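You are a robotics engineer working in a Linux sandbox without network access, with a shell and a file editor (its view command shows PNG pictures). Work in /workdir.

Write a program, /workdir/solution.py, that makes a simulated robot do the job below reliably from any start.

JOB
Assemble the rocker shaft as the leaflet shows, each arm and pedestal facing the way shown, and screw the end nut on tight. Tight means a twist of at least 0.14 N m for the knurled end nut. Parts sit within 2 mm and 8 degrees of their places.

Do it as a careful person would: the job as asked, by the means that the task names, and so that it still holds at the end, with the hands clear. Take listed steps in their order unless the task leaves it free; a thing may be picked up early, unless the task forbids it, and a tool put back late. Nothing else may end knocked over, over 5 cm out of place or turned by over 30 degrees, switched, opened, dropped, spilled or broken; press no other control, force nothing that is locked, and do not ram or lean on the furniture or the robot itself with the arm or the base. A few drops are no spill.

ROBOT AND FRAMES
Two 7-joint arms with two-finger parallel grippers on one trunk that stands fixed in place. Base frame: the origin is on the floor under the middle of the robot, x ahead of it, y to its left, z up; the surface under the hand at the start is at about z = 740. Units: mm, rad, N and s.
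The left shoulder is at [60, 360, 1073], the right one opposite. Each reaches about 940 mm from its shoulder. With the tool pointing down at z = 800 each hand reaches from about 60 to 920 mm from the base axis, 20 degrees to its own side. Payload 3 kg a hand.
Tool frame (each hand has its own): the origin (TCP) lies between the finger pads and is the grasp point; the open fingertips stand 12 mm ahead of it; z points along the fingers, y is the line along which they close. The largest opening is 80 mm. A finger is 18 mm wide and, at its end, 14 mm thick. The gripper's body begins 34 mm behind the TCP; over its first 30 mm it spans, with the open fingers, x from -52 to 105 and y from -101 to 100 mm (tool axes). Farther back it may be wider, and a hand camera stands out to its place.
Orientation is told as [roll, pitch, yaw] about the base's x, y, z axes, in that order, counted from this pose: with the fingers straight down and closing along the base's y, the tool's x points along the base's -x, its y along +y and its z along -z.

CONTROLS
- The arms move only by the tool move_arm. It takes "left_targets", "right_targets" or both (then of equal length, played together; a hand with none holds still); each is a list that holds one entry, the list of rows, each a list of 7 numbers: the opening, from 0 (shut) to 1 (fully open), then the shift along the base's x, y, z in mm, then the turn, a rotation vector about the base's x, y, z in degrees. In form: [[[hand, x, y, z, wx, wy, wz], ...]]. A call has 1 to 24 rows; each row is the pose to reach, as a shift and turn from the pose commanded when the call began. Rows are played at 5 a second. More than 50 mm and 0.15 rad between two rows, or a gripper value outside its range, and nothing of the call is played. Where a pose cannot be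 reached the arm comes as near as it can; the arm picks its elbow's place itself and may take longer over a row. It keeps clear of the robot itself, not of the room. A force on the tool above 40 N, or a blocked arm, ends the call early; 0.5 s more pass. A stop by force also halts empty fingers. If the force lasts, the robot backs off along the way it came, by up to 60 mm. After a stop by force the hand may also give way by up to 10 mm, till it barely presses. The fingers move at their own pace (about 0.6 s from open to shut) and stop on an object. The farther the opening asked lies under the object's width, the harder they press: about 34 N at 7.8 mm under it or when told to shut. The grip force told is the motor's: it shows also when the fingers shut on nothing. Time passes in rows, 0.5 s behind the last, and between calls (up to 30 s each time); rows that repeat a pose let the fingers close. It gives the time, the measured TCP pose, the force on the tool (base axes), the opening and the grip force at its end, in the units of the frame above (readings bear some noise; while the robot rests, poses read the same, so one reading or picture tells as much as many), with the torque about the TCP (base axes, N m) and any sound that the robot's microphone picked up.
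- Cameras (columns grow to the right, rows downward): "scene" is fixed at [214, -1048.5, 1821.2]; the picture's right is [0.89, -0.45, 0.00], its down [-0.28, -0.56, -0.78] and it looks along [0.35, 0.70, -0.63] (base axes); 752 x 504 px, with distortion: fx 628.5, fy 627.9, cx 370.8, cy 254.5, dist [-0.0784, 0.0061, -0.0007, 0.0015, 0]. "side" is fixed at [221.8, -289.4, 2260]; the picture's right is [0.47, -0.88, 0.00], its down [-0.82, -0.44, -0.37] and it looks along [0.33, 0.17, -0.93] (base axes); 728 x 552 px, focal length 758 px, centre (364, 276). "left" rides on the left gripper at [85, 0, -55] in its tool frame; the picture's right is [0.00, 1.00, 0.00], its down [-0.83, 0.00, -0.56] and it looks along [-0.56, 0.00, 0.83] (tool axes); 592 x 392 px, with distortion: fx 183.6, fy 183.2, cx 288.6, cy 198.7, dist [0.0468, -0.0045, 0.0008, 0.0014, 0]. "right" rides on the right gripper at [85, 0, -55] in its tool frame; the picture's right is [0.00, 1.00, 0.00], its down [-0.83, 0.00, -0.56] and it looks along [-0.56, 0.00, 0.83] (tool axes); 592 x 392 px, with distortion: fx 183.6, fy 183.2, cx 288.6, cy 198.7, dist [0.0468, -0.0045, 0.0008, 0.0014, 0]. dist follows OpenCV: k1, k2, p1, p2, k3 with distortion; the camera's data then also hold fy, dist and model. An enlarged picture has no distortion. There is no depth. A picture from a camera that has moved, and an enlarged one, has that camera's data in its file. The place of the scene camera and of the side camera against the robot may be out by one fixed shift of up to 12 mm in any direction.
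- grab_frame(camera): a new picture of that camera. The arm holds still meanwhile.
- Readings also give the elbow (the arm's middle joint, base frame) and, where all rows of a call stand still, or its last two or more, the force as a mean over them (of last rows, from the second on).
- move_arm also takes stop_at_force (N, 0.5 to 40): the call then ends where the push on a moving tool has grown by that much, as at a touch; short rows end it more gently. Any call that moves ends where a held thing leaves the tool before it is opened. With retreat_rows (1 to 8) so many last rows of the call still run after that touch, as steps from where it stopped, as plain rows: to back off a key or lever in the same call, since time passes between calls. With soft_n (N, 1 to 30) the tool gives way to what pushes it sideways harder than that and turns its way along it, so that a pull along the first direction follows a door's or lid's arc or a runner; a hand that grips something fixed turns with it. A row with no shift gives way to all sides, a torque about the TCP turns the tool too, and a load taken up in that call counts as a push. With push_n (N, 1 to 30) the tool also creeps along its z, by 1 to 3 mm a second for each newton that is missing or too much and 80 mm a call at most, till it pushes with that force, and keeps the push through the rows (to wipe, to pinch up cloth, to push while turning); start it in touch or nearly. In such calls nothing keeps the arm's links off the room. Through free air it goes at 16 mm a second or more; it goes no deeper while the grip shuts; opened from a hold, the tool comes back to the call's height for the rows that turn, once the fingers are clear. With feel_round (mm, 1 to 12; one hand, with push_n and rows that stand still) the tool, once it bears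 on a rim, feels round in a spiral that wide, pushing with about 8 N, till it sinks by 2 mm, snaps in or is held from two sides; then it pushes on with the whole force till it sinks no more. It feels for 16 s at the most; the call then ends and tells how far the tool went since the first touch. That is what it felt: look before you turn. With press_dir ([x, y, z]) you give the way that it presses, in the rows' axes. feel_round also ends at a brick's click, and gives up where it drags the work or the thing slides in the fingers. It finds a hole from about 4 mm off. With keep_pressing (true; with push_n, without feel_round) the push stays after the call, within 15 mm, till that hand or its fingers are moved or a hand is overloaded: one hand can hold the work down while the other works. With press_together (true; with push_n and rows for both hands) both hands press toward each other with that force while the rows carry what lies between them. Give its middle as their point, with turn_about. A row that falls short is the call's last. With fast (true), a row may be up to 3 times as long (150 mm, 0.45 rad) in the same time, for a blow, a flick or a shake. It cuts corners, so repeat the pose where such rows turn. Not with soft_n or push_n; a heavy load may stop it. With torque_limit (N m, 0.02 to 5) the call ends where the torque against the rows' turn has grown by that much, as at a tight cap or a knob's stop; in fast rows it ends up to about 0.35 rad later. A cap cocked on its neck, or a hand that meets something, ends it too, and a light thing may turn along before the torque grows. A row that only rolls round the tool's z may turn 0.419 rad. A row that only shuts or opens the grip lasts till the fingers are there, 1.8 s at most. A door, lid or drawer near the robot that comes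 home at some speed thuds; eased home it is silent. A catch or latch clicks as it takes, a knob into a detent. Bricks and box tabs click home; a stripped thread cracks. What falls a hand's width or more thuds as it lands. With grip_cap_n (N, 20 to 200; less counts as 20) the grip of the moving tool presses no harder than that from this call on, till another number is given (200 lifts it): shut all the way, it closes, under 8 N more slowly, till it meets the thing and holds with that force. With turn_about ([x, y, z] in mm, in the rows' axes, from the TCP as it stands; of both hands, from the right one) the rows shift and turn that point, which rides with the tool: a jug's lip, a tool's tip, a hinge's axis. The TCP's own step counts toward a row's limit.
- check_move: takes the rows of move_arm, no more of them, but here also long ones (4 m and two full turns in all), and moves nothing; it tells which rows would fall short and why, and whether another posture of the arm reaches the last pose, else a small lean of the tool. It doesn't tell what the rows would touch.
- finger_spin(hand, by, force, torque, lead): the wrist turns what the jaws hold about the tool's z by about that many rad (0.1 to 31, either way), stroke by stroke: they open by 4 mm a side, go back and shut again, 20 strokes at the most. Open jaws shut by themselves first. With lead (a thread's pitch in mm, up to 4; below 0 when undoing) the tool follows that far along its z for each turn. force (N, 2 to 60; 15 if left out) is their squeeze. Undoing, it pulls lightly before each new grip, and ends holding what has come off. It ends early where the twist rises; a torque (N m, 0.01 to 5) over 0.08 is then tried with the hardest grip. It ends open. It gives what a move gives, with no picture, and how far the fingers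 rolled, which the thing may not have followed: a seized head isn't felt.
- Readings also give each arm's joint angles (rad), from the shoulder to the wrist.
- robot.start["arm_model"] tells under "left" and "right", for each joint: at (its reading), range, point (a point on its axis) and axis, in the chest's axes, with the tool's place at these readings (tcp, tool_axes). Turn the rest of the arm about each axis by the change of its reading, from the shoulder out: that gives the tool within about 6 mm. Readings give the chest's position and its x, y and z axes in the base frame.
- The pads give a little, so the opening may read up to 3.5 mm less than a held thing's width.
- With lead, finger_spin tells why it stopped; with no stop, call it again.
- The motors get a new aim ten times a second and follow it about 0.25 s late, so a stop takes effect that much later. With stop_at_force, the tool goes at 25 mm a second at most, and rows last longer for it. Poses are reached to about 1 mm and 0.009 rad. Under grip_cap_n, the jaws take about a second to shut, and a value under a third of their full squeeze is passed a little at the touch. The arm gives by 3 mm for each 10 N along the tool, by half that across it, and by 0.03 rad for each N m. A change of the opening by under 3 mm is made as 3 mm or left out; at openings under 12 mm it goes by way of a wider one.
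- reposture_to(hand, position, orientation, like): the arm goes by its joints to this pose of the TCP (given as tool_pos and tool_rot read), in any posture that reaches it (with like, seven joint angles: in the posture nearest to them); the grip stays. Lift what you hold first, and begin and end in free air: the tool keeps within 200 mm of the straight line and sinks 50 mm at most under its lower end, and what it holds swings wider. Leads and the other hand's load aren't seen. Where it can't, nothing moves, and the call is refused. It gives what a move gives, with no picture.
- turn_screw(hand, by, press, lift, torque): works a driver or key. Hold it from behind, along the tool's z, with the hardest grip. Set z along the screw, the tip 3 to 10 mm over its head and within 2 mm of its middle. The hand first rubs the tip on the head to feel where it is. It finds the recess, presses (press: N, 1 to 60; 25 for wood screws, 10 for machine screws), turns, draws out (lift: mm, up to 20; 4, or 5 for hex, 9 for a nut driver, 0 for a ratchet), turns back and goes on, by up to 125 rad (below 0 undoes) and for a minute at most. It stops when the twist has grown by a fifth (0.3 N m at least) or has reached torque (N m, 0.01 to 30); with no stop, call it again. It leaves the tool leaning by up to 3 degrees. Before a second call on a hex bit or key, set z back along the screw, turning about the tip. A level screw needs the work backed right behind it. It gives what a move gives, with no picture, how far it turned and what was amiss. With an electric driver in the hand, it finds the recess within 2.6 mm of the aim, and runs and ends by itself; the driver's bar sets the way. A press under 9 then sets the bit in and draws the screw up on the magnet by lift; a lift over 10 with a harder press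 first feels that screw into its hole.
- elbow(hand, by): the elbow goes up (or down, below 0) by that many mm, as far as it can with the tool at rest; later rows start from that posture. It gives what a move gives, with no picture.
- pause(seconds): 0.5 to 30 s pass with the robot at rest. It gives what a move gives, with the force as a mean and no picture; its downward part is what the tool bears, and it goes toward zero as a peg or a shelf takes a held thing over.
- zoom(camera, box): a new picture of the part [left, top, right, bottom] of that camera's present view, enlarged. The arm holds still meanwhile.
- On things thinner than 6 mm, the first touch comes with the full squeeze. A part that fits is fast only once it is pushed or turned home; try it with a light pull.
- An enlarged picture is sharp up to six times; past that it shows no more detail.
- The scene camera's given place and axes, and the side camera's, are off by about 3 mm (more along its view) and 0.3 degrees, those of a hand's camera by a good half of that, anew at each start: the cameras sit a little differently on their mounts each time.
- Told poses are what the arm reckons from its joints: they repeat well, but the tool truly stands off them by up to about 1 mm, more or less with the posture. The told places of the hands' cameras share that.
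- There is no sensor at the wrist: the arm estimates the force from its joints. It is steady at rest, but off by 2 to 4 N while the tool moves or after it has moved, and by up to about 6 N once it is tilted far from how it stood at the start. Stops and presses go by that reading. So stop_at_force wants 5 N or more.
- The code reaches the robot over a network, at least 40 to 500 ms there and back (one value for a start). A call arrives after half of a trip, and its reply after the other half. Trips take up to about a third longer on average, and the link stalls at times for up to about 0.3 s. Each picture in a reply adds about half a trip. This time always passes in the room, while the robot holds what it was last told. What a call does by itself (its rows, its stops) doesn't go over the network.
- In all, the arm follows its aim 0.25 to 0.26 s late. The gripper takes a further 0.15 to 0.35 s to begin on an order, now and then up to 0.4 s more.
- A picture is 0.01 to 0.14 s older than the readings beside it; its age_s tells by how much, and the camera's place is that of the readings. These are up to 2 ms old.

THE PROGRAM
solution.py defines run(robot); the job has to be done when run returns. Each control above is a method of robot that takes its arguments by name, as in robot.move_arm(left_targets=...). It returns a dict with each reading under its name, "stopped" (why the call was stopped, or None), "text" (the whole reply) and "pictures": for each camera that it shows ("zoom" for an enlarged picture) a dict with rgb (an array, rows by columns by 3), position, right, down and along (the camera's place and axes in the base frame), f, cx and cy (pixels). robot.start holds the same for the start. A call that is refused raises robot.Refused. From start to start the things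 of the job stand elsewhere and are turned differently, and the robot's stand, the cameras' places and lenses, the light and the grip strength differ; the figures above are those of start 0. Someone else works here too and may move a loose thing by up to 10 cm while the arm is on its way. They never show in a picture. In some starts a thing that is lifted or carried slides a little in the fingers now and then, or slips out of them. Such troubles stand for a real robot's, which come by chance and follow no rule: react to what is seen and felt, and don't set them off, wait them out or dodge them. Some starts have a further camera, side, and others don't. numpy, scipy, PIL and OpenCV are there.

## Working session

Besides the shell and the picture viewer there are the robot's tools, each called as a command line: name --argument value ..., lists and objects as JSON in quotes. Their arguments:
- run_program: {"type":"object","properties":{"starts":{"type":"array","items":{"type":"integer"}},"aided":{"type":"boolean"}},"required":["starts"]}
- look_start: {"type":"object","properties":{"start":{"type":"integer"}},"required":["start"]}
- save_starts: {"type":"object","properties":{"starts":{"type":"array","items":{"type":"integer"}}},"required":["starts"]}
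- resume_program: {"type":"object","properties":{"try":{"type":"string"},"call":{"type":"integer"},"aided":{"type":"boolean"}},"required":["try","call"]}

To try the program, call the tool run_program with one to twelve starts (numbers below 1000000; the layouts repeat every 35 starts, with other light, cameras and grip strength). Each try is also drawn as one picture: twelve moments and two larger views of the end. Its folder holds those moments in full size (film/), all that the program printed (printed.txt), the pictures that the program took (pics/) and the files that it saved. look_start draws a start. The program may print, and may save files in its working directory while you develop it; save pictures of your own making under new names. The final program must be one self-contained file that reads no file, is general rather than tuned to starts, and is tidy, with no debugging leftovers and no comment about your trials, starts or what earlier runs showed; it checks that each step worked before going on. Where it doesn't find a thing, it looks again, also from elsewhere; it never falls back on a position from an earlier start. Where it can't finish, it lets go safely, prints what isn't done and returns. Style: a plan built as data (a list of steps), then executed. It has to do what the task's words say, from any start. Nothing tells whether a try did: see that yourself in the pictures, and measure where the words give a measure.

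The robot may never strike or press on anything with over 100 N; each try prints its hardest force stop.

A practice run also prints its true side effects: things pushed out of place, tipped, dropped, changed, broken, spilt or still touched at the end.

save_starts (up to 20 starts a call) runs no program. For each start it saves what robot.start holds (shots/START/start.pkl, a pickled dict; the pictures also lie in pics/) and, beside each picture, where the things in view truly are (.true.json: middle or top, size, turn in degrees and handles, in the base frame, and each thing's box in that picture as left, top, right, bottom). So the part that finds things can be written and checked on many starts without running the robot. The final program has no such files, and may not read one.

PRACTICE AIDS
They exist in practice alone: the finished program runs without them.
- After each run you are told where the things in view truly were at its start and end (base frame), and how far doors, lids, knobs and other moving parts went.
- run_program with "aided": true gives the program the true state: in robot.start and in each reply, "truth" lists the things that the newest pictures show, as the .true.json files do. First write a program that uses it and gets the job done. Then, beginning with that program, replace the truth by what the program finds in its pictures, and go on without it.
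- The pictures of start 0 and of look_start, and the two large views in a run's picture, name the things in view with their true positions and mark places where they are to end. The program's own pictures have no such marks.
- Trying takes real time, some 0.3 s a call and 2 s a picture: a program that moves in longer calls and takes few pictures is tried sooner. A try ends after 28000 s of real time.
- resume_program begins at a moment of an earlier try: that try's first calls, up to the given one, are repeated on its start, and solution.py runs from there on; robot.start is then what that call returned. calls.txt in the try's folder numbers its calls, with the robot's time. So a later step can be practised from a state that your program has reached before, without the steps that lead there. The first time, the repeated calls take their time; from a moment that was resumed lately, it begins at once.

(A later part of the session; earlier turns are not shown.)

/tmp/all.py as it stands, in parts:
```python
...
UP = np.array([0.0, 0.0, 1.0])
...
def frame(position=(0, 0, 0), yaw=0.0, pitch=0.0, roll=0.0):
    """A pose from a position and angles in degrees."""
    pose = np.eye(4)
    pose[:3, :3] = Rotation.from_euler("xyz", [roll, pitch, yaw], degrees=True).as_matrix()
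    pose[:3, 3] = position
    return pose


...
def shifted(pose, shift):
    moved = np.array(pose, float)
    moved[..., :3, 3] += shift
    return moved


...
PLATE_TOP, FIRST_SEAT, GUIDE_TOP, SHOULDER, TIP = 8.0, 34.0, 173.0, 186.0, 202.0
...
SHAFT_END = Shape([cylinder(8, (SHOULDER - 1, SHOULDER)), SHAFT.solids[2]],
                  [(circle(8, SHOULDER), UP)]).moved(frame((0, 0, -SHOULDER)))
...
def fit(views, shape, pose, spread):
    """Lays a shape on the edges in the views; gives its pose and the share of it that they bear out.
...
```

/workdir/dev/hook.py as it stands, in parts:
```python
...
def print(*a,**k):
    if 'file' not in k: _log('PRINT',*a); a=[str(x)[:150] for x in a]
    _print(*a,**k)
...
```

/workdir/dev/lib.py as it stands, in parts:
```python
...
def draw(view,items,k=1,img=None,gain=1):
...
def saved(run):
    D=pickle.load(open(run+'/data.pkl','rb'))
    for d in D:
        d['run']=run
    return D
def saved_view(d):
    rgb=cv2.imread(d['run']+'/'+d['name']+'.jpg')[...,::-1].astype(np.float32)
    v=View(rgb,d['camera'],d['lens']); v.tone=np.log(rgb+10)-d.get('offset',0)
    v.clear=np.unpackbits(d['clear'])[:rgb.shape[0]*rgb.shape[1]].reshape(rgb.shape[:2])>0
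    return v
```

run_program --starts '[140,141,142,143,144,145,146,147]' --aided true

```text
start 140: the program ran to its end; ended at 1061 s after 520 calls; force stops 0; side effects: none; picture: runs/019_start140/film.png
truly, at the start (base frame, mm): shaft washer middle [834.0, -263.0, 756.0], turned -80.0 degrees; red rocker arm middle [630.0, 186.0, 749.0], turned 54.0 degrees; shaft pedestal middle [648.0, 74.0, 751.0], turned -56.0 degrees; blue rocker arm middle [583.0, 309.0, 749.0], turned 149.0 degrees; shaft washer middle [814.0, -203.0, 756.0], turned -69.0 degrees; spacer spring middle [710.0, 53.0, 752.0], turned 49.0 degrees; shaft washer middle [777.0, -282.0, 756.0], turned -72.0 degrees; blue rocker arm middle [821.0, 79.0, 749.0], turned 70.0 degrees; shaft pedestal middle [613.0, -93.0, 751.0], turned -67.0 degrees; red rocker arm middle [536.0, 35.0, 749.0], turned -141.0 degrees; shaft washer middle [757.0, -221.0, 756.0], turned -78.0 degrees; knurled end nut middle [914.0, -177.0, 749.0], turned 140.0 degrees
truly, at the end (base frame, mm): shaft washer middle [770.0, -80.0, 836.0], turned -79.0 degrees; red rocker arm middle [767.0, -74.0, 914.0], turned -89.0 degrees; shaft pedestal middle [778.0, -80.0, 806.0], turned -91.0 degrees; blue rocker arm middle [768.0, -74.0, 874.0], turned -90.0 degrees; shaft washer middle [770.0, -79.0, 924.0], turned -8.0 degrees; spacer spring middle [770.0, -80.0, 850.0], turned 28.0 degrees; shaft washer middle [770.0, -80.0, 775.0], turned 166.0 degrees; blue rocker arm middle [768.0, -74.0, 826.0], turned -91.0 degrees; shaft pedestal middle [778.0, -80.0, 894.0], turned -90.0 degrees; red rocker arm middle [768.0, -73.0, 786.0], turned -93.0 degrees; shaft washer middle [770.0,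 -79.0, 863.0], turned -107.0 degrees; knurled end nut middle [770.0, -80.0, 936.0], turned -101.0 degrees
make_room - the blue arm slipped from the fingers
thread pedestal - the pedestal slipped from the fingers
thread spring - the right arm did not get there: it fell short
Done: the rocker shaft is assembled and its nut is tight.
real 897 s

start 141: the program ran to its end; ended at 890 s after 459 calls; force stops 0; side effects: none; picture: runs/019_start141/film.png
truly, at the start (base frame, mm): shaft washer middle [833.0, -273.0, 756.0], turned -84.0 degrees; red rocker arm middle [693.0, 200.0, 749.0], turned 133.0 degrees; shaft pedestal middle [795.0, 135.0, 751.0], turned -155.0 degrees; blue rocker arm middle [642.0, 19.0, 749.0], turned -163.0 degrees; shaft washer middle [817.0, -211.0, 756.0], turned -73.0 degrees; spacer spring middle [785.0, 56.0, 752.0], turned -129.0 degrees; shaft washer middle [775.0, -288.0, 756.0], turned -76.0 degrees; blue rocker arm middle [532.0, 19.0, 749.0], turned 71.0 degrees; shaft pedestal middle [653.0, -144.0, 751.0], turned 27.0 degrees; red rocker arm middle [777.0, 258.0, 749.0], turned -108.0 degrees; shaft washer middle [759.0, -226.0, 756.0], turned -82.0 degrees; knurled end nut middle [566.0, -118.0, 749.0], turned 8.0 degrees; washer rack middle [796.0, -249.0, 749.0], turned -76.0 degrees
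truly, at the end (base frame, mm): shaft washer middle [770.0, -80.0, 836.0], turned -95.0 degrees; red rocker arm middle [767.0, -73.0, 914.0], turned -88.0 degrees; shaft pedestal middle [778.0, -79.0, 894.0], turned -86.0 degrees; blue rocker arm middle [768.0, -74.0, 826.0], turned -92.0 degrees; shaft washer middle [770.0, -80.0, 924.0], turned -9.0 degrees; spacer spring middle [770.0, -80.0, 850.0], turned -79.0 degrees; shaft washer middle [770.0, -79.0, 863.0], turned -83.0 degrees; blue rocker arm middle [769.0, -73.0, 874.0], turned -92.0 degrees; shaft pedestal middle [778.0, -79.0, 806.0], turned -87.0 degrees; red rocker arm middle [768.0, -74.0, 786.0], turned -91.0 degrees; shaft washer middle [770.0, -80.0, 775.0], turned -46.0 degrees; knurled end nut middle [770.0, -80.0, 936.0], turned 14.0 degrees
thread pedestal - the pedestal slipped from the fingers
thread red arm - the red arm slipped from the fingers
Done: the rocker shaft is assembled and its nut is tight.
real 753 s

start 142: the program ran to its end; ended at 956 s after 450 calls; force stops 0; side effects: none; picture: runs/019_start142/film.png
truly, at the start (base frame, mm): shaft washer middle [774.0, -249.0, 756.0], turned -88.0 degrees; red rocker arm middle [808.0, 193.0, 749.0], turned -64.0 degrees; shaft pedestal middle [856.0, -127.0, 751.0], turned 67.0 degrees; blue rocker arm middle [673.0, 217.0, 749.0], turned -149.0 degrees; shaft washer middle [764.0, -186.0, 756.0], turned -77.0 degrees; spacer spring middle [726.0, -357.0, 752.0], turned -164.0 degrees; shaft washer middle [715.0, -259.0, 756.0], turned -80.0 degrees; blue rocker arm middle [563.0, 56.0, 749.0], turned 9.0 degrees; shaft pedestal middle [472.0, 23.0, 751.0], turned -46.0 degrees; red rocker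 arm middle [769.0, 340.0, 749.0], turned 130.0 degrees; shaft washer middle [705.0, -196.0, 756.0], turned -86.0 degrees; knurled end nut middle [581.0, -105.0, 749.0], turned -22.0 degrees
truly, at the end (base frame, mm): shaft washer middle [720.0, -30.0, 863.0], turned -83.0 degrees; red rocker arm middle [718.0, -24.0, 786.0], turned -88.0 degrees; shaft pedestal middle [728.0, -29.0, 894.0], turned -88.0 degrees; blue rocker arm middle [718.0, -24.0, 874.0], turned -90.0 degrees; shaft washer middle [720.0, -30.0, 836.0], turned -78.0 degrees; spacer spring middle [720.0, -30.0, 850.0], turned -166.0 degrees; shaft washer middle [720.0, -30.0, 775.0], turned 101.0 degrees; blue rocker arm middle [718.0, -24.0, 826.0], turned -91.0 degrees; shaft pedestal middle [728.0, -30.0, 806.0], turned -88.0 degrees; red rocker arm middle [717.0, -24.0, 914.0], turned -88.0 degrees; shaft washer middle [720.0, -30.0, 924.0], turned -87.0 degrees; knurled end nut middle [720.0, -30.0, 936.0], turned -18.0 degrees
Done: the rocker shaft is assembled and its nut is tight.
real 784 s

start 143: the program ran to its end; ended at 791 s after 412 calls; force stops 0; side effects: none; picture: runs/019_start143/film.png
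truly, at the start (base frame, mm): shaft washer middle [827.0, -237.0, 756.0], turned -71.0 degrees; red rocker arm middle [638.0, -108.0, 749.0], turned 72.0 degrees; shaft pedestal middle [696.0, 222.0, 751.0], turned -8.0 degrees; blue rocker arm middle [474.0, 108.0, 749.0], turned 36.0 degrees; shaft washer middle [798.0, -180.0, 756.0], turned -60.0 degrees; spacer spring middle [852.0, -81.0, 752.0], turned -176.0 degrees; shaft washer middle [774.0, -264.0, 756.0], turned -63.0 degrees; blue rocker arm middle [790.0, 191.0, 749.0], turned 154.0 degrees; shaft pedestal middle [669.0, 126.0, 751.0], turned 129.0 degrees; red rocker arm middle [576.0, 97.0, 749.0], turned 154.0 degrees; shaft washer middle [745.0, -207.0, 756.0], turned -69.0 degrees; knurled end nut middle [583.0, -1.0, 749.0], turned 177.0 degrees
truly, at the end (base frame, mm): shaft washer middle [770.0, -30.0, 775.0], turned -72.0 degrees; red rocker arm middle [768.0, -24.0, 914.0], turned -90.0 degrees; shaft pedestal middle [778.0, -30.0, 894.0], turned -89.0 degrees; blue rocker arm middle [768.0, -24.0, 826.0], turned -89.0 degrees; shaft washer middle [770.0, -30.0, 924.0], turned -30.0 degrees; spacer spring middle [770.0, -30.0, 850.0], turned -55.0 degrees; shaft washer middle [770.0, -30.0, 836.0], turned -60.0 degrees; blue rocker arm middle [768.0, -24.0, 874.0], turned -89.0 degrees; shaft pedestal middle [778.0, -30.0, 806.0], turned -88.0 degrees; red rocker arm middle [768.0, -24.0, 786.0], turned -89.0 degrees; shaft washer middle [770.0, -30.0, 863.0], turned -68.0 degrees; knurled end nut middle [770.0, -30.0, 936.0], turned 179.0 degrees
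Done: the rocker shaft is assembled and its nut is tight.
real 686 s

start 144: the program ran to its end; ended at 929 s after 479 calls; force stops 0; side effects: none; picture: runs/019_start144/film.png
truly, at the start (base frame, mm): shaft washer middle [799.0, -199.0, 756.0], turned -103.0 degrees; red rocker arm middle [446.0, 77.0, 749.0], turned -89.0 degrees; shaft pedestal middle [751.0, 182.0, 751.0], turned 76.0 degrees; blue rocker arm middle [640.0, 357.0, 749.0], turned -6.0 degrees; shaft washer middle [805.0, -135.0, 756.0], turned -92.0 degrees; spacer spring middle [501.0, -250.0, 752.0], turned 109.0 degrees; shaft washer middle [740.0, -194.0, 756.0], turned -95.0 degrees; blue rocker arm middle [832.0, -43.0, 749.0], turned 33.0 degrees; shaft pedestal middle [548.0, -100.0, 751.0], turned 85.0 degrees; red rocker arm middle [669.0, 162.0, 749.0], turned -119.0 degrees; shaft washer middle [745.0, -130.0, 756.0], turned -101.0 degrees; knurled end nut middle [670.0, -100.0, 749.0], turned 173.0 degrees
truly, at the end (base frame, mm): shaft washer middle [670.0, 20.0, 863.0], turned -102.0 degrees; red rocker arm middle [668.0, 26.0, 914.0], turned -90.0 degrees; shaft pedestal middle [678.0, 21.0, 894.0], turned -89.0 degrees; blue rocker arm middle [668.0, 26.0, 826.0], turned -92.0 degrees; shaft washer middle [670.0, 20.0, 775.0], turned -101.0 degrees; spacer spring middle [670.0, 21.0, 850.0], turned 101.0 degrees; shaft washer middle [670.0, 20.0, 924.0], turned -95.0 degrees; blue rocker arm middle [668.0, 27.0, 874.0], turned -90.0 degrees; shaft pedestal middle [678.0, 20.0, 806.0], turned -92.0 degrees; red rocker arm middle [668.0, 26.0, 786.0], turned -90.0 degrees; shaft washer middle [670.0, 20.0, 836.0], turned -107.0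 degrees; knurled end nut middle [670.0, 20.0, 936.0], turned -127.0 degrees
Done: the rocker shaft is assembled and its nut is tight.
real 776 s

start 145: the program crashed; ended at 1600 s after 1400 calls; force stops 0; side effects: none; picture: runs/019_start145/film.png
truly, at the start (base frame, mm): shaft washer middle [746.0, -169.0, 756.0], turned -102.0 degrees; red rocker arm middle [565.0, 308.0, 749.0], turned 120.0 degrees; shaft pedestal middle [832.0, 104.0, 751.0], turned -109.0 degrees; blue rocker arm middle [522.0, 454.0, 749.0], turned -100.0 degrees; shaft washer middle [751.0, -105.0, 756.0], turned -91.0 degrees; spacer spring middle [627.0, -132.0, 752.0], turned -4.0 degrees; shaft washer middle [687.0, -164.0, 756.0], turned -94.0 degrees; blue rocker arm middle [699.0, 215.0, 749.0], turned -86.0 degrees; shaft pedestal middle [752.0, 103.0, 751.0], turned -25.0 degrees; red rocker arm middle [476.0, 103.0, 749.0], turned 135.0 degrees; shaft washer middle [691.0, -100.0, 756.0], turned -100.0 degrees; knurled end nut middle [715.0, -250.0, 749.0], turned -168.0 degrees
truly, at the end (base frame, mm): shaft washer middle [669.0, 70.0, 924.0], turned -103.0 degrees; red rocker arm middle [668.0, 76.0, 914.0], turned -90.0 degrees; shaft pedestal middle [678.0, 70.0, 894.0], turned -92.0 degrees; blue rocker arm middle [668.0, 76.0, 874.0], turned -90.0 degrees; shaft washer middle [670.0, 71.0, 836.0], turned -90.0 degrees; spacer spring middle [670.0, 70.0, 850.0], turned -4.0 degrees; shaft washer middle [670.0, 70.0, 863.0], turned -67.0 degrees; blue rocker arm middle [667.0, 76.0, 826.0], turned -84.0 degrees; shaft pedestal middle [678.0, 70.0, 806.0], turned -90.0 degrees; red rocker arm middle [668.0, 76.0, 786.0], turned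 -93.0 degrees; shaft washer middle [670.0, 71.0, 776.0], turned 45.0 degrees; knurled end nut middle [715.0, -250.0, 749.0], turned -168.0 degrees
make_room - the left hand has no clear route
thread washer - the washer is not on the shaft
thread washer - no washer is to be seen
thread washer - no washer is to be seen
thread washer - no washer is to be seen
thread washer - no washer is to be seen
real 1350 s
Traceback (most recent call last):
  File "solution.py", line 1911, in run
    try: _run(_R(robot))
         ~~~~^^^^^^^^^^^
  File "solution.py", line 1815, in run
    if not attempt(job, *step):
           ~~~~~~~^^^^^^^^^^^^
  File "solution.py", line 1804, in attempt
    action(job, *arguments)
    ~~~~~~^^^^^^^^^^^^^^^^^
  File "solution.py", line 1716, in thread
    grasp = self.pick_up(kind)
  File "solution.py", line 1586, in pick_up
    way = self.confirmed(choose)
  File "solution.py", line 1493, in confirmed
    way = choose()
  File "solution.py", line 1575, in choose
    self.search(self.knows_all if self.clues else lambda: self.known(kind))
    ~~~~~~~~~~~^^^^^^^^^^^^^^^^^^^^^^^^^^^^^^^^^^^^^^^^^^^^^^^^^^^^^^^^^^^^
  File "solution.py", line 1354, in search
    self.look_over(point)
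    ~~~~~~~~~~~~~~^^^^^^^
  File "solution.py", line 1859, in g
    r=f(s,*a,**k)
  File "solution.py", line 1342, in look_over
    self.travel(place.hand, place.pose)
    ~~~~~~~~~~~^^^^^^^^^^^^^^^^^^^^^^^^
  File "solution.py", line 1422, in travel
    self.travel(other, other.rest)
    ~~~~~~~~~~~^^^^^^^^^^^^^^^^^^^
  File "solution.py", line 1431, in travel
    hand.follow(leg[poses], **({"stop_at_force": 15} if tight[poses[0]] else {}))
    ~~~~~~~~~~~^^^^^^^^^^^^^^^^^^^^^^^^^^^^^^^^^^^^^^^^^^^^^^^^^^^^^^^^^^^^^^^^^^
  File "solution.py", line 1174, in follow
    stopped = self.play(poses, **options)
  File "solution.py", line 1166, in play
    stopped = self.call("move_arm", **{f"{self.name}_targets": [rows.tolist()]}, **options)
  File "solution.py", line 1150, in call
    reply = getattr(self.robot, control)(**arguments)
  File "solution.py", line 1845, in f
    if _S['calls']>_CAP: raise RuntimeError('call cap')
                         ^^^^^^^^^^^^^^^^^^^^^^^^^^^^^^
RuntimeError: call cap

start 146: the program ran to its end; ended at 921 s after 488 calls; force stops 0; side effects: none; picture: runs/019_start146/film.png
truly, at the start (base frame, mm): shaft washer middle [721.0, -180.0, 756.0], turned -70.0 degrees; red rocker arm middle [712.0, 204.0, 749.0], turned -49.0 degrees; shaft pedestal middle [824.0, 216.0, 751.0], turned 91.0 degrees; blue rocker arm middle [567.0, 0.0, 749.0], turned 64.0 degrees; shaft washer middle [692.0, -123.0, 756.0], turned -59.0 degrees; spacer spring middle [756.0, 125.0, 752.0], turned 155.0 degrees; shaft washer middle [668.0, -208.0, 756.0], turned -62.0 degrees; blue rocker arm middle [571.0, 317.0, 749.0], turned 113.0 degrees; shaft pedestal middle [750.0, 320.0, 751.0], turned -104.0 degrees; red rocker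 arm middle [597.0, 105.0, 749.0], turned -3.0 degrees; shaft washer middle [638.0, -151.0, 756.0], turned -68.0 degrees; knurled end nut middle [824.0, -24.0, 749.0], turned 165.0 degrees
truly, at the end (base frame, mm): shaft washer middle [720.0, 20.0, 775.0], turned 140.0 degrees; red rocker arm middle [718.0, 26.0, 786.0], turned -93.0 degrees; shaft pedestal middle [728.0, 20.0, 894.0], turned -91.0 degrees; blue rocker arm middle [717.0, 26.0, 826.0], turned -87.0 degrees; shaft washer middle [720.0, 20.0, 836.0], turned -56.0 degrees; spacer spring middle [720.0, 21.0, 850.0], turned -151.0 degrees; shaft washer middle [720.0, 20.0, 924.0], turned -59.0 degrees; blue rocker arm middle [718.0, 26.0, 874.0], turned -90.0 degrees; shaft pedestal middle [728.0, 21.0, 806.0], turned -88.0 degrees; red rocker arm middle [718.0, 27.0, 914.0], turned -90.0 degrees; shaft washer middle [720.0, 20.0, 863.0], turned -98.0 degrees; knurled end nut middle [720.0, 20.0, 936.0], turned 106.0 degrees
survey - the stand is not to be seen
thread blue arm - the blue arm slipped from the fingers
screw_on end nut - the end nut has not come tight on its seat
Done: the rocker shaft is assembled and its nut is tight.
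real 819 s

start 147: the program ran to its end; ended at 895 s after 473 calls; force stops 0; side effects: none; picture: runs/019_start147/film.png
truly, at the start (base frame, mm): shaft washer middle [759.0, -201.0, 756.0], turned -69.0 degrees; red rocker arm middle [653.0, 335.0, 749.0], turned 75.0 degrees; shaft pedestal middle [580.0, -21.0, 751.0], turned 145.0 degrees; blue rocker arm middle [607.0, 158.0, 749.0], turned -73.0 degrees; shaft washer middle [727.0, -145.0, 756.0], turned -58.0 degrees; spacer spring middle [439.0, -106.0, 752.0], turned -122.0 degrees; shaft washer middle [706.0, -231.0, 756.0], turned -61.0 degrees; blue rocker arm middle [431.0, 134.0, 749.0], turned 69.0 degrees; shaft pedestal middle [541.0, 149.0, 751.0], turned 92.0 degrees; red rocker arm middle [700.0, 222.0, 749.0], turned -27.0 degrees; shaft washer middle [675.0, -175.0, 756.0], turned -67.0 degrees; knurled end nut middle [696.0, 135.0, 749.0], turned 43.0 degrees
truly, at the end (base frame, mm): shaft washer middle [670.0, 20.0, 775.0], turned -99.0 degrees; red rocker arm middle [668.0, 26.0, 914.0], turned -91.0 degrees; shaft pedestal middle [678.0, 20.0, 894.0], turned 89.0 degrees; blue rocker arm middle [668.0, 26.0, 826.0], turned -91.0 degrees; shaft washer middle [670.0, 20.0, 863.0], turned -54.0 degrees; spacer spring middle [671.0, 21.0, 850.0], turned -124.0 degrees; shaft washer middle [669.0, 20.0, 836.0], turned -60.0 degrees; blue rocker arm middle [668.0, 26.0, 874.0], turned -90.0 degrees; shaft pedestal middle [678.0, 20.0, 806.0], turned -92.0 degrees; red rocker arm middle [668.0, 26.0, 786.0], turned -89.0 degrees; shaft washer middle [670.0, 20.0, 924.0], turned -67.0 degrees; knurled end nut middle [670.0, 20.0, 936.0], turned 102.0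 degrees
thread blue arm - the blue arm slipped from the fingers
thread pedestal - the pedestal slipped from the fingers
Done: the rocker shaft is assembled and its nut is tight.
real 768 s
```

```bash
cd /workdir && grep -h "sight" runs/019_start14[0-3]/log.txt | cut -c1-150 | head -52; grep -c "stop:" runs/019_*/log.txt; grep "stop:\|arms\|pushed\|nut " runs/019_*/log.txt | grep -v "TAKE\|saw\|finger_spin the\|seat v" | cut -c10-220
```

```text
 250 c139   sight v011_sight right (791.1,-90.0,970.4|0,0,0) stand [769.71 -80.51] moved [-1.8 -0.9] share 0.91
 295 c166   sight v015_sight right (759.7,-20.6,978.2|90,0,-0) stand [770.34 -80.62] moved [ 0.6 -0.1] share 0.95
 378 c216   sight v022_sight right (790.1,-90.2,980.9|0,-0,0) stand [769.91 -80.46] moved [-0.4  0.2] share 0.89
 422 c241   sight v026_sight right (789.4,-123.0,979.2|-90,20,-0) stand [770.08 -80.2 ] moved [0.2 0.3] share 0.98
 465 c266   sight v030_sight right (789.9,-89.8,969.7|0,-0,-0) stand [769.53 -80.41] moved [-0.5 -0.2] share 0.91
 503 c290   sight v034_sight right (789.9,-90.5,981.6|0,0,-0) stand [769.68 -80.67] moved [ 0.1 -0.3] share 0.88
 516 c299   sight v036_sight right (797.6,-90.1,983.2|0,-3,-0) stand [769.7  -80.55] moved [0.  0.1] share 0.88
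 585 c338   sight v041_sight right (789.4,-100.8,982.2|-18,0,-0) stand [770.   -80.34] moved [0.3 0.2] share 0.89
 622 c362   sight v045_sight right (789.9,-91.2,970.1|-6,-0,-0) stand [769.95 -80.48] moved [-0.1 -0.1] share 0.92
 678 c391   sight v049_sight left (749.6,-108.3,979.7|-72,-18,-0) stand [769.6  -78.52] moved [-0.3  2. ] share 0.85
 732 c420   sight v053_sight right (789.3,-87.8,980.6|0,0,-0) stand [769.95 -80.3 ] moved [ 0.4 -1.8] share 0.90
 785 c448   sight v057_sight right (739.6,-38.8,978.5|81,10,-0) stand [770.32 -80.4 ] moved [ 0.4 -0.1] share 0.82
 827 c473   sight v061_sight right (781.2,-70.3,969.9|36,-0,0) stand [770.09 -80.52] moved [-0.2 -0.1] share 0.87
 868 c500   sight v066_sight right (790.3,-91.6,979.7|0,-0,0) stand [769.86 -80.35] moved [-0.2  0.2] share 0.90
  62 c56   sight v006_sight right (790.5,-90.0,970.3|-6,0,0) stand [769.91 -80.08] moved [-0.6  0.4] share 0.91
 112 c87   sight v010_sight left (739.7,-118.1,979.1|-72,-18,0) stand [769.12 -78.75] moved [-0.8  1.3] share 0.84
 166 c118   sight v014_sight right (789.0,-89.1,980.9|-0,-0,-0) stand [769.81 -80.25] moved [ 0.7 -1.5] share 0.90
 207 c144   sight v018_sight right (760.0,-20.3,978.5|90,-0,0) stand [769.97 -80.53] moved [ 0.2 -0.3] share 0.96
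 250 c174   sight v023_sight right (789.8,-90.9,970.0|-0,-0,-0) stand [769.94 -80.09] moved [-0.   0.4] share 0.92
 295 c202   sight v027_sight left (777.3,-69.8,981.4|-12,-18,-0) stand [768.28 -79.51] moved [-1.7  0.6] share 0.83
 344 c232   sight v031_sight right (788.5,-89.3,970.3|-0,0,0) stand [769.78 -80.02] moved [ 1.5 -0.5] share 0.91
 389 c259   sight v035_sight right (780.8,-141.2,978.5|-81,10,-0) stand [770.03 -79.89] moved [0.2 0.1] share 0.99
 483 c316   sight v042_sight left (767.8,-80.3,981.0|-0,-18,0) stand [768.66 -79.58] moved [-1.4  0.3] share 0.82
 561 c363   sight v048_sight left (758.1,-25.7,981.0|90,30,-0) stand [769.24 -80.01] moved [ 0.6 -0.4] share 0.98
 612 c392   sight v052_sight right (779.3,-60.2,970.3|36,-0,0) stand [769.87 -80.33] moved [ 0.6 -0.3] share 0.89
 695 c439   sight v059_sight right (789.3,-90.9,980.6|-0,-0,0) stand [769.71 -80.13] moved [-0.2  0.2] share 0.91
 131 c84   sight v009_sight right (769.3,-40.6,970.2|-0,0,0) stand [719.67 -29.79] moved [-0.   0.9] share 0.89
 185 c114   sight v013_sight left (700.6,-79.3,978.6|-72,0,-0) stand [720.17 -29.98] moved [ 0.5 -0.2] share 0.88
 239 c143   sight v017_sight right (731.6,-59.8,980.8|-0,10,0) stand [719.61 -30.1 ] moved [-0.6 -0.1] share 0.87
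 292 c171   sight v021_sight right (719.5,39.8,977.8|90,0,0) stand [720.12 -30.62] moved [ 0.5 -0.5] share 0.96
 347 c203   sight v026_sight right (770.5,-40.4,969.8|0,0,-0) stand [719.3  -30.05] moved [-0.8  0.6] share 0.89
 393 c229   sight v030_sight right (769.3,-39.9,982.9|0,0,0) stand [719.74 -30.19] moved [ 0.4 -0.1] share 0.91
 436 c254   sight v034_sight right (769.3,-39.4,969.9|-0,-0,0) stand [719.57 -29.91] moved [-0.2  0.3] share 0.90
 491 c284   sight v038_sight left (699.6,-79.3,978.5|-90,0,0) stand [720.09 -29.93] moved [ 0.5 -0. ] share 0.88
 608 c344   sight v044_sight left (740.1,-19.8,981.1|-0,0,0) stand [719.39 -30.14] moved [-0.7 -0.2] share 0.89
 654 c369   sight v048_sight left (739.4,39.9,977.9|72,0,0) stand [719.59 -30.71] moved [ 0.2 -0.6] share 0.95
 706 c398   sight v052_sight right (769.7,-40.3,969.6|-1,0,-0) stand [719.49 -30.09] moved [-0.1  0.6] share 0.89
 757 c429   sight v057_sight left (739.4,-19.6,979.7|0,-0,-0) stand [719.65 -30.16] moved [ 0.2 -0.1] share 0.91
 122 c91   sight v009_sight right (779.4,-49.1,970.4|0,-0,-0) stand [769.81 -29.78] moved [-0.6  0.1] share 0.87
 161 c116   sight v013_sight right (739.9,20.1,977.9|90,0,0) stand [770.29 -30.2 ] moved [ 0.5 -0.4] share 0.88
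 214 c146   sight v017_sight left (779.4,-10.2,981.0|0,-9,-0) stand [769.37 -29.62] moved [-0.9  0.6] share 0.87
 270 c177   sight v021_sight right (738.9,20.9,977.9|90,-0,-0) stand [770.3  -30.04] moved [ 0.9 -0.4] share 0.88
 311 c203   sight v025_sight right (780.0,-50.4,970.3|0,0,0) stand [770.08 -30.04] moved [-0.2  0. ] share 0.87
 348 c228   sight v029_sight right (780.4,-50.2,982.0|0,-0,0) stand [769.8  -29.65] moved [-0.3  0.4] share 0.89
 385 c253   sight v033_sight right (779.5,-49.3,969.9|0,0,0) stand [769.89 -29.99] moved [ 0.1 -0.3] share 0.87
 439 c283   sight v037_sight left (740.2,-68.1,979.1|-81,-9,0) stand [769.86 -29.36] moved [-0.   0.6] share 0.87
 482 c309   sight v041_sight left (718.7,-28.5,980.7|180,10,0) stand [769.78 -30.15] moved [-0.1 -0.8] share 0.99
 536 c339   sight v045_sight right (789.4,-100.4,978.3|-72,0,-0) stand [769.56 -29.3 ] moved [-0.2  0.9] share 0.85
 574 c365   sight v049_sight right (759.8,0.8,970.8|42,-0,-0) stand [770.27 -30.2 ] moved [ 0.7 -0.9] share 0.84
 608 c392   sight v054_sight right (780.3,-49.2,980.3|0,-0,-0) stand [769.8  -29.74] moved [-0.5  0.5] share 0.91
runs/019_start140/log.txt:7
runs/019_start141/log.txt:4
runs/019_start142/log.txt:3
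runs/019_start143/log.txt:2
runs/019_start144/log.txt:4
runs/019_start145/log.txt:5
runs/019_start146/log.txt:6
runs/019_start147/log.txt:5
start140/log.txt:  74 c57    stop: move_arm stopped in row 5 (left hand): the held thing left the tool; the commanded pose is now the  ('l', [820.1, 86.7, 781.2], [-1.2, 0.3, -0.7])
start140/log.txt: 149 c96 SLIDE end nut right (867.7,-162.2,775.5|-118,46,-9) [-35.  -9.   0.] cost 8.5 clear 13
start140/log.txt: 169 c101    stop: move_arm stopped in row 7 (right hand): the force on the tool changed by as much as was asked; the  ('r', [870.2, -162.5, 777.5], [-0.6, 0.5, 2.3])
start140/log.txt: 214 c120    stop: move_arm stopped in row 8 (right hand): the force on the tool changed by as much as was asked; the  ('r', [582.0, -222.6, 757.3], [-0.5, 0.7, 1.6])
start140/log.txt: 331 c188    stop: move_arm stopped in row 5 (right hand): the held thing left the tool; the commanded pose is now the ('r', [661.2, 46.4, 799.9], [-1.5, 1.4, -0.2])
start140/log.txt: 525 c304    stop: move_arm stopped in row 15 (right hand): the force on the tool changed by as much as was asked; the ('r', [767.4, -80.4, 935.2], [0.4, 0.2, 2.0])
start140/log.txt: 844 c486   arms v064_stand [-2.5, -0.4, 0.9, 2.6] true [-3.0, -1.0, 0.0, 1.0]
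start140/log.txt: 874 c505    stop: move_arm stopped in row 6 (right hand): the force on the tool changed by as much as was asked; the  ('r', [770.9, -80.2, 951.8], [0.1, 0.2, 1.6])
start140/log.txt: 874 c505   nut from (771.3,-80.1,934.0|0,-0,0)
start140/log.txt:1042 c508   nut at (770.6,-79.1,925.7|61,-2,0) True 38.9
start140/log.txt:1051 c515   arms v069_stand [-2.5, -0.6, 0.9, 3.0] true [-3.0, -1.0, 0.0, 1.0]
start140/log.txt:1061 c520 PRINT Done: the rocker shaft is assembled and its nut is tight.
start141/log.txt: 435 c286    stop: move_arm stopped in row 7 (left hand): the held thing left the tool; the commanded pose is now the  ('l', [715.3, 39.8, 800.2], [-0.2, -1.2, 1.2])
start141/log.txt: 516 c338    stop: move_arm stopped in row 7 (left hand): the held thing left the tool; the commanded pose is now the  ('l', [689.0, 200.8, 784.6], [-1.7, 2.1, -1.0])
start141/log.txt: 627 c405   arms v055_stand [1.2, 10.6, 0.6, 0.6] true [-1.0, 10.0, -1.0, -1.0]
start141/log.txt: 641 c410   pushed blue arm 817 right (685.5,-53.9,826.7|109,52,0) [0]
start141/log.txt: 650 c414   arms v056_stand [-0.1, -0.5, -9.7, -3.3] true [-1.0, -2.0, -11.0, -5.0]
start141/log.txt: 665 c420   pushed blue arm 865 right (672.6,-102.8,878.0|69,-43,2) [0, 0]
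start141/log.txt: 674 c425   arms v057_stand [0.0, -0.8, -1.4, 3.3] true [-1.0, -2.0, -2.0, 2.0]
start141/log.txt: 701 c444    stop: move_arm stopped in row 5 (right hand): the force on the tool changed by as much as was asked; the  ('r', [770.0, -80.1, 954.4], [-0.2, 1.9, 0.3])
start141/log.txt: 701 c444   nut from (769.6,-80.1,935.3|-0,0,0)
start141/log.txt: 874 c447   nut at (769.8,-79.9,929.3|-18,-1,0) True 38.9
start141/log.txt: 880 c454   arms v062_stand [0.0, -0.5, -1.4, 3.3] true [-1.0, -2.0, -2.0, 2.0]
start141/log.txt: 890 c459 PRINT Done: the rocker shaft is assembled and its nut is tight.
start142/log.txt:  76 c53    stop: move_arm stopped in row 6 (right hand): the force on the tool changed by as much as was asked; the  ('r', [847.6, -176.9, 784.4], [0.2, -1.8, 1.5])
start142/log.txt: 722 c411   arms v055_stand [3.1, -0.3, 0.6, 3.4] true [2.0, -1.0, 0.0, 2.0]
start142/log.txt: 763 c434    stop: move_arm stopped in row 6 (left hand): the force on the tool changed by as much as was asked; the c ('l', [719.4, -30.3, 952.3], [0.4, 0.0, -1.0])
start142/log.txt: 763 c434   nut from (720.7,-30.2,934.3|0,-0,-0)
start142/log.txt: 933 c437   nut at (718.2,-31.5,927.2|-141,-1,0) True 39.0
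start142/log.txt: 945 c445   arms v060_stand [2.5, -0.4, 0.5, 3.4] true [2.0, -1.0, 0.0, 2.0]
start142/log.txt: 956 c450 PRINT Done: the rocker shaft is assembled and its nut is tight.
start143/log.txt: 589 c378   arms v052_stand [1.5, 1.8, 1.4, 2.3] true [1.0, 1.0, 1.0, 0.0]
start143/log.txt: 614 c397    stop: move_arm stopped in row 6 (right hand): the force on the tool changed by as much as was asked; the  ('r', [769.5, -29.9, 952.0], [0.8, -0.6, 0.6])
start143/log.txt: 614 c397   nut from (771.0,-29.9,934.5|0,-0,0)
start143/log.txt: 775 c400   nut at (771.6,-29.6,927.6|12,-0,1) True 39.1
start143/log.txt: 782 c407   arms v057_stand [1.8, 1.8, 1.7, 1.8] true [1.0, 1.0, 1.0, 0.0]
start143/log.txt: 791 c412 PRINT Done: the rocker shaft is assembled and its nut is tight.
start144/log.txt:  67 c52    stop: move_arm stopped in row 7 (right hand): the force on the tool changed by as much as was asked; the  ('r', [837.5, -86.9, 777.6], [0.3, 0.0, 1.7])
start144/log.txt: 104 c70    stop: move_arm stopped in row 8 (right hand): the force on the tool changed by as much as was asked; the  ('r', [541.0, 139.0, 766.0], [-0.2, 0.0, -0.2])
start144/log.txt: 699 c434   arms v061_stand [0.1, -1.3, 0.4, 1.2] true [0.0, -2.0, 0.0, 0.0]
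start144/log.txt: 748 c464    stop: move_arm stopped in row 6 (right hand): the force on the tool changed by as much as was asked; the  ('r', [669.3, 20.4, 952.7], [-0.6, 0.0, 0.9])
start144/log.txt: 748 c464   nut from (670.3,20.7,933.6|60,-0,-0)
start144/log.txt: 911 c467   nut at (672.0,20.4,926.9|41,-1,-0) True 40.1
start144/log.txt: 918 c474   arms v068_stand [1.5, -1.5, 0.2, 1.3] true [0.0, -2.0, 0.0, 0.0]
start144/log.txt: 929 c479 PRINT Done: the rocker shaft is assembled and its nut is tight.
start145/log.txt:  94 c93    stop: move_arm stopped in row 8 (left hand): the force on the tool changed by as much as was asked; the c ('l', [500.1, -0.4, 756.2], [-0.3, 0.7, 0.1])
start145/log.txt: 153 c107    stop: move_arm stopped in row 6 (left hand): the force on the tool changed by as much as was asked; the c ('l', [767.5, 53.1, 789.6], [-0.7, -0.3, 0.0])
start145/log.txt: 207 c122    stop: move_arm stopped in row 6 (left hand): the force on the tool changed by as much as was asked; the c ('l', [832.3, 67.9, 793.8], [0.1, -0.8, 0.1])
start145/log.txt: 246 c134    stop: move_arm stopped in row 7 (left hand): the force on the tool changed by as much as was asked; the c ('l', [800.1, 72.4, 789.5], [0.7, -1.2, -1.1])
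start145/log.txt: 312 c155    stop: move_arm stopped in row 8 (left hand): the force on the tool changed by as much as was asked; the c ('l', [537.4, 209.1, 763.9], [0.1, 0.6, -1.6])
start146/log.txt:  63 c78 SLIDE end nut right (844.5,-2.4,802.0|141,-13,-44) [-25. -93.   0.] cost 4.5 clear 13
start146/log.txt:  72 c81    stop: move_arm stopped in row 6 (right hand): the force on the tool changed by as much as was asked; the  ('r', [844.5, -2.4, 803.9], [-1.3, 0.6, 3.2])
start146/log.txt: 406 c289    stop: move_arm stopped in row 5 (left hand): the held thing left the tool; the commanded pose is now the  ('l', [578.1, 297.0, 799.8], [-1.2, 2.3, -0.7])
start146/log.txt: 599 c410   arms v053_stand [-1.9, 4.3, 1.3, 2.5] true [-3.0, 3.0, 0.0, 0.0]
start146/log.txt: 640 c444    stop: move_arm stopped in row 6 (right hand): the force on the tool changed by as much as was asked; the  ('r', [716.7, 19.9, 958.8], [0.7, 0.2, 2.2])
start146/log.txt: 662 c462    stop: move_arm stopped in row 7 (right hand): the force on the tool changed by as much as was asked; the  ('r', [718.6, 19.3, 956.7], [1.2, 0.3, -0.1])
start146/log.txt: 662 c462   nut from (720.8,19.1,937.2|-2,-1,-0)
start146/log.txt: 700 c463   nut at (723.6,22.9,945.4|63,-6,10) False 0.0
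start146/log.txt: 700 c463 PRINT screw_on end nut - the end nut has not come tight on its seat
start146/log.txt: 717 c473   nut from (718.6,20.9,934.1|0,-1,-0)
start146/log.txt: 905 c476   nut at (719.9,20.4,923.1|52,-1,-0) True 39.2
start146/log.txt: 912 c483   arms v065_stand [-2.7, 4.1, 1.1, 1.8] true [-3.0, 3.0, 0.0, 0.0]
start146/log.txt: 921 c488 PRINT Done: the rocker shaft is assembled and its nut is tight.
start147/log.txt: 403 c259    stop: move_arm stopped in row 18 (right hand): the held thing left the tool; the commanded pose is now th ('r', [586.6, 84.7, 978.3], [-3.3, -0.2, 0.7])
start147/log.txt: 473 c310    stop: move_arm stopped in row 8 (right hand): the held thing left the tool; the commanded pose is now the ('r', [579.2, -20.5, 789.3], [-3.7, -0.7, -1.2])
start147/log.txt: 476 c312    stop: move_arm stopped in row 2 (right hand): the held thing left the tool; the commanded pose is now the ('r', [579.3, -20.7, 827.4], [-0.8, 2.4, -0.3])
start147/log.txt: 676 c435   arms v057_stand [1.9, 0.4, 1.3, 1.4] true [1.0, -1.0, 0.0, -1.0]
start147/log.txt: 713 c458    stop: move_arm stopped in row 7 (left hand): the force on the tool changed by as much as was asked; the c ('l', [670.0, 20.4, 952.3], [2.0, 1.5, 1.5])
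start147/log.txt: 713 c458   nut from (670.8,20.6,933.9|60,-0,-0)
start147/log.txt: 876 c461   nut at (670.7,18.8,929.2|-11,-0,0) True 39.2
start147/log.txt: 884 c468   arms v062_stand [1.1, -0.2, 0.8, 0.8] true [1.0, -1.0, 0.0, -1.0]
start147/log.txt: 895 c473 PRINT Done: the rocker shaft is assembled and its nut is tight.
```

```bash
cd /workdir && grep -n "PRINT\|seat\|let go" runs/019_start145/log.txt | cut -c1-200 | head -50
```

```text
22:  94 c93   let go (500.1,-0.4,756.2|-8,-0,-0) (500.2,-0.4,740.2|64,0,-0) F [-0.3, 0.7, 0.1]
27: 157 c109 PRINT make_room - the left hand has no clear route
43: 312 c155   let go (537.4,209.1,763.9|-141,-18,0) (540.1,199.9,743.0|120,0,0) F [0.1, 0.6, -1.6]
49: 351 c178   let go (669.1,70.3,914.8|0,0,-0) (670.5,70.4,908.2|120,0,-0) F [-0.7, 0.9, 0.7]
52: 358 c184   seat v017_stand washer dz 0.6 turn -0 tilt 0
60: 402 c208   let go (670.0,69.8,930.5|91,0,1) (670.2,69.2,915.4|1,0,-0) F [0.6, -0.2, -1.4]
63: 411 c214   seat v021_stand red arm dz 0.6 turn -0 tilt 0
70: 449 c236   let go (669.4,70.3,929.7|1,-1,0) (669.9,70.3,909.6|0,-0,0) F [4.5, 2.4, 0.1]
73: 457 c242   seat v025_stand pedestal dz 0.8 turn 0 tilt 0
81: 497 c266   let go (670.4,70.0,931.5|-90,12,-0) (670.2,70.0,914.8|0,0,-0) F [-0.5, 0.4, 0.6]
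83: 506 c271   seat v029_stand blue arm dz -0.5 turn 6 tilt 0
93: 555 c306   let go (668.6,70.4,915.9|0,-1,-0) (669.3,70.4,907.9|0,-0,-0) F [0.1, 0.1, -1.0]
94: 561 c311   seat v035_stand washer dz 0.8 turn -0 tilt 0
100: 588 c330   let go (669.8,69.9,930.6|1,4,1) (669.9,70.2,908.6|1,0,0) F [2.1, 1.4, -0.3]
101: 594 c335   seat v039_stand spring dz 0.2 turn 0 tilt 0
108: 630 c361   let go (669.4,70.6,916.7|1,0,0) (669.5,70.6,908.2|1,0,0) F [0.4, -0.1, 0.1]
109: 636 c366   seat v044_stand washer dz 0.6 turn 0 tilt 0
117: 676 c390   let go (669.8,72.7,930.2|91,20,0) (669.8,69.9,914.4|1,-0,-0) F [1.2, -0.7, -1.1]
119: 686 c396   seat v048_stand blue arm dz -0.0 turn -0 tilt 0
125: 722 c420   let go (482.4,-8.4,758.6|-16,10,-0) (480.8,-0.1,739.7|-88,-0,-0) F [1.3, 1.1, 1.7]
132: 761 c444   let go (670.7,70.0,927.2|1,10,0) (670.3,70.0,908.2|0,0,-0) F [2.6, 2.2, -0.2]
134: 768 c450   seat v054_stand pedestal dz 0.2 turn -2 tilt 0
140: 802 c470   let go (670.8,72.7,931.0|91,20,1) (670.7,70.0,915.3|0,0,0) F [0.3, -3.8, -2.5]
141: 811 c475   seat v058_stand red arm dz 0.2 turn 1 tilt 0
149: 846 c498   let go (672.2,72.7,936.0|1,0,0) (672.5,72.7,928.0|1,-0,0) F [0.1, 0.5, 0.3]
150: 852 c503   seat v062_stand washer None
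151: 852 c503 PRINT thread washer - the washer is not on the shaft
153: 854 c506   seat v063_stand washer None
204: 982 c686 PRINT thread washer - no washer is to be seen
262:1155 c882 PRINT thread washer - no washer is to be seen
320:1323 c1076 PRINT thread washer - no washer is to be seen
378:1492 c1270 PRINT thread washer - no washer is to be seen
```

```bash
cd /workdir && grep -h "sight" runs/019_start14[4-7]/log.txt | cut -c12-150 | awk '{print}' | grep -v "moved \[ *-\?0\.[0-9]* *-\?0\.[0-9]* *\]"; cat > dev/t34.py <<'EOF'
from t18 import *
ims=[]
for a in sys.argv[1:]:
    run,name=a.split('/'); run=glob.glob('../runs/'+run)[-1]
    for d in saved(run):
        if d['name'].startswith(name) and 'sight' in d['name']:
            v=saved_view(d); st=shifted(d['stand'],SHOULDER*UP); e,sh=fit([v],SHAFT_END,st,(1,1,0,0,0,0))
            true=frame((*(np.round((st[:2,3]-20)/50)*50+20),926))
            im=draw(v,[(SHAFT_END,true,(255,255,0)),(SHAFT_END,e)],1,gain=1.6); ims.append(cv2.resize(im,(480,480*im.shape[0]//im.shape[1])))
            print(a,st[:2,3].round(1),e[:2,3].round(1),round(sh,2),im.shape)
h=max(i.shape[0] for i in ims); ims=[np.pad(i,((0,h-i.shape[0]),(0,0),(0,0))) for i in ims]
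while len(ims)%3: ims.append(0*ims[0])
Image.fromarray(np.vstack([np.hstack(ims[i:i+3]) for i in range(0,len(ims),3)])).save('/tmp/a.png')
EOF
grep -n "sight" runs/019_start14[56]/log.txt | tail -19 | cut -c1-170
```

```text
 sight v048_sight left (600.1,20.0,981.3|180,0,-0) stand [670.72  20.04] moved [ 1.  -0.3] share 0.99
 sight v027_sight left (668.7,8.8,978.3|-90,10,0) stand [670.28  70.71] moved [1.5 0.3] share 0.90
 sight v033_sight right (710.8,60.4,969.9|0,-0,0) stand [668.93  70.41] moved [-1.4 -0.3] share 0.86
 sight v046_sight left (668.0,112.7,979.6|90,20,0) stand [670.06  70.12] moved [ 1.2 -0.3] share 0.99
 sight v056_sight left (670.0,113.1,979.1|91,20,0) stand [671.33  71.9 ] moved [1.8 1.6] share 0.78
 sight v011_sight left (719.0,-50.0,978.9|-90,0,0) stand [719.91  20.75] moved [0.8 1.1] share 0.98
 sight v015_sight left (749.0,21.0,981.6|-0,-9,0) stand [669.19  21.11] moved [-1.3  0.2] share 0.97
 sight v019_sight left (669.0,-48.7,978.0|-90,-0,0) stand [670.36  20.97] moved [ 1.2 -0.1] share 0.97
 sight v046_sight left (740.5,20.1,981.0|-0,0,-0) stand [669.5   20.96] moved [-0.6  1. ] share 0.86
 sight v050_sight left (670.3,-49.1,978.6|-90,-0,0) stand [669.4   19.35] moved [-0.1 -1.6] share 0.80
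runs/019_start145/log.txt:98: 581 c325   sight v037_sight right (709.6,60.0,982.3|0,0,-0) stand [668.86  70.22] moved [-0.1 -0.2] share 0.88
runs/019_start145/log.txt:106: 623 c356   sight v042_sight right (709.0,70.3,970.5|0,0,0) stand [668.9   70.38] moved [0.  0.2] share 0.87
runs/019_start145/log.txt:115: 668 c385   sight v046_sight left (668.0,112.7,979.6|90,20,0) stand [670.06  70.12] moved [ 1.2 -0.3] share 0.99
runs/019_start145/log.txt:130: 754 c439   sight v052_sight left (721.5,70.3,981.0|0,10,-0) stand [669.55  70.3 ] moved [-0.5  0.2] share 0.91
runs/019_start145/log.txt:138: 795 c465   sight v056_sight left (670.0,113.1,979.1|91,20,0) stand [671.33  71.9 ] moved [1.8 1.6] share 0.78
runs/019_start145/log.txt:147: 840 c493   sight v060_sight right (711.9,62.5,970.2|0,0,0) stand [672.24  72.64] moved [0.9 0.7] share 0.69
runs/019_start146/log.txt:18: 110 c101   sight v007_sight right (750.0,-0.6,970.3|-6,-0,-0) stand [719.11  19.66] moved [-0.6  0.5] share 0.88
runs/019_start146/log.txt:29: 158 c131   sight v011_sight left (719.0,-50.0,978.9|-90,0,0) stand [719.91  20.75] moved [0.8 1.1] share 0.98
runs/019_start146/log.txt:37: 198 c156   sight v015_sight left (760.2,20.9,981.0|-0,-0,0) stand [719.56  20.35] moved [-0.3 -0.4] share 0.90
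runs/019_start146/log.txt:46: 241 c183   sight v019_sight left (719.8,-49.6,978.9|-90,-0,0) stand [719.85  20.4 ] moved [0.3 0. ] share 0.97
runs/019_start146/log.txt:56: 288 c212   sight v023_sight right (740.1,20.6,969.7|-1,0,-0) stand [719.25  19.95] moved [-0.6 -0.4] share 0.92
runs/019_start146/log.txt:65: 339 c242   sight v027_sight left (788.8,20.1,981.9|0,-9,0) stand [719.42  20.15] moved [0.2 0.2] share 0.88
runs/019_start146/log.txt:73: 374 c267   sight v031_sight left (759.2,20.1,970.2|-0,0,0) stand [719.72  20.28] moved [0.3 0.1] share 0.88
runs/019_start146/log.txt:89: 453 c317   sight v038_sight left (719.4,62.5,979.4|90,20,-0) stand [719.72  20.16] moved [-0.  -0.1] share 0.99
runs/019_start146/log.txt:96: 494 c342   sight v042_sight left (650.2,19.6,981.3|180,0,0) stand [720.4   20.23] moved [0.7 0.1] share 0.98
runs/019_start146/log.txt:103: 536 c368   sight v046_sight left (720.6,-50.0,979.0|-90,-0,-0) stand [720.01  20.4 ] moved [-0.4  0.2] share 0.93
runs/019_start146/log.txt:112: 584 c397   sight v050_sight right (740.1,19.8,970.6|-0,-0,-0) stand [719.3   20.05] moved [-0.7 -0.3] share 0.91
runs/019_start146/log.txt:120: 618 c424   sight v055_sight right (749.2,0.3,980.3|-0,-0,-0) stand [719.23  20.21] moved [-0.1  0.2] share 0.90
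runs/019_start146/log.txt:122: 627 c433   sight v057_sight right (738.2,10.4,981.0|-0,1,0) stand [719.31  19.9 ] moved [ 0.1 -0.3] share 0.90
```

```bash
cd /workdir/dev && python3 t34.py 019_start145/v056 019_start145/v060 019_start147/v050 019_start146/v055 019_start140/v011 019_start140/v049; sed -n 116,130p ../runs/019_start146/log.txt | cut -c1-250;  grep -B8 -A6 "fell short" ../runs/019_start140/log.txt | cut -c1-250
```

```text
019_start145/v056 [669.5  70.3] [671.3  71.9] 0.78 (393, 592, 3)
019_start145/v060 [671.3  71.9] [672.2  72.6] 0.69 (393, 592, 3)
019_start147/v050 [669.5  21. ] [669.4  19.4] 0.81 (393, 592, 3)
019_start146/v055 [719.3  20.1] [719.2  20.2] 0.9 (393, 592, 3)
019_start140/v011 [771.5 -79.7] [769.7 -80.5] 0.91 (393, 592, 3)
019_start140/v049 [769.9 -80.5] [769.6 -78.5] 0.86 (393, 592, 3)
 599 c410   arms v053_stand [-1.9, 4.3, 1.3, 2.5] true [-3.0, 3.0, 0.0, 0.0]
 604 c416   saw v054_top end nut(802.1,-114.5,740.0|-0,-0,-0)err(-0.9,-0.5,-0|0)
 604 c416 TAKE end nut right (802.1,-114.5,758.0|-0,0,0) open 42.0 cost 4.1 to (719.3,20.1,960.0|-0,-0,0)
 611 c420   width 24.9
 618 c424   sight v055_sight right (749.2,0.3,980.3|-0,-0,-0) stand [719.23  20.21] moved [-0.1  0.2] share 0.90
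 621 c427   load v056_load [-0.7 -0.   0.9] [ 0.  -1.3  0.1] share 0.95
 627 c433   sight v057_sight right (738.2,10.4,981.0|-0,1,0) stand [719.31  19.9 ] moved [ 0.1 -0.3] share 0.90
 630 c436   load v058_load [-0.5 -0.   0.3] [-0.  -1.7 -0. ] share 0.95
 637 c442   load v059_load [-0.2 -0.   0.2] [-0.  -1.9  0. ] share 0.95
 640 c444    stop: move_arm stopped in row 6 (right hand): the force on the tool changed by as much as was asked; the  ('r', [716.7, 19.9, 958.8], [0.7, 0.2, 2.2])
 644 c448   load v060_load [-0.1  0.   0.1] [ 0.  -0.8  0. ] share 0.95
 651 c454   load v061_load [-0.  -0.  -0.1] [-0.  -2.3  0.1] share 0.95
 658 c460   load v062_load [-0.5 -0.   0. ] [ 0.  -2.3  0.1] share 0.94
 662 c462    stop: move_arm stopped in row 7 (right hand): the force on the tool changed by as much as was asked; the  ('r', [718.6, 19.3, 956.7], [1.2, 0.3, -0.1])
 662 c462   nut from (720.8,19.1,937.2|-2,-1,-0)
 486 c282 TAKE spring right (709.6,52.4,759.7|0,0,0) open 39.0 cost 4.8 to (769.5,-80.4,928.0|0,0,0)
 496 c286   width 22.3
 503 c290   sight v034_sight right (789.9,-90.5,981.6|0,0,-0) stand [769.68 -80.67] moved [ 0.1 -0.3] share 0.88
 506 c293   load v035_load [-2.2 -0.   1.2] [-0.1  2.9 -0.1] share 0.87
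 516 c299   sight v036_sight right (797.6,-90.1,983.2|0,-3,-0) stand [769.7  -80.55] moved [0.  0.1] share 0.88
 520 c302   load v037_load [-1.3  0.1  1. ] [-0.1 -3.9 -0.3] share 0.87
 525 c304    stop: move_arm stopped in row 15 (right hand): the force on the tool changed by as much as was asked; the ('r', [767.4, -80.4, 935.2], [0.4, 0.2, 2.0])
 530 c308   load v038_load [-0.3  0.   0.5] [-0.1 -6.3 -0.1] share 0.90
 539 c311 PRINT thread spring - the right arm did not get there: it fell short
 539 c311 RECOVER ['(399.8,519.8,1099.4|-0,0,-0)', '(765.0,-80.4,969.1|-3,7,-0)']
 549 c316   let go (536.2,-0.3,761.1|-1,7,-0) (540.1,-0.2,738.4|0,-0,0) F [-0.2, 0.8, 3.4]
 559 c322   seat v039_stand spring None
 563 c324    reposture_to []
 565 c329   saw v040_top spring(537.4,-0.4,739.7|0,0,0)err(0.4,-0.4,-0|-0)
 565 c329 TAKE spring right (537.4,-0.4,759.7|12,0,0) open 39.0 cost 5.9 to (769.7,-80.6,928.0|-18,0,-0)
```

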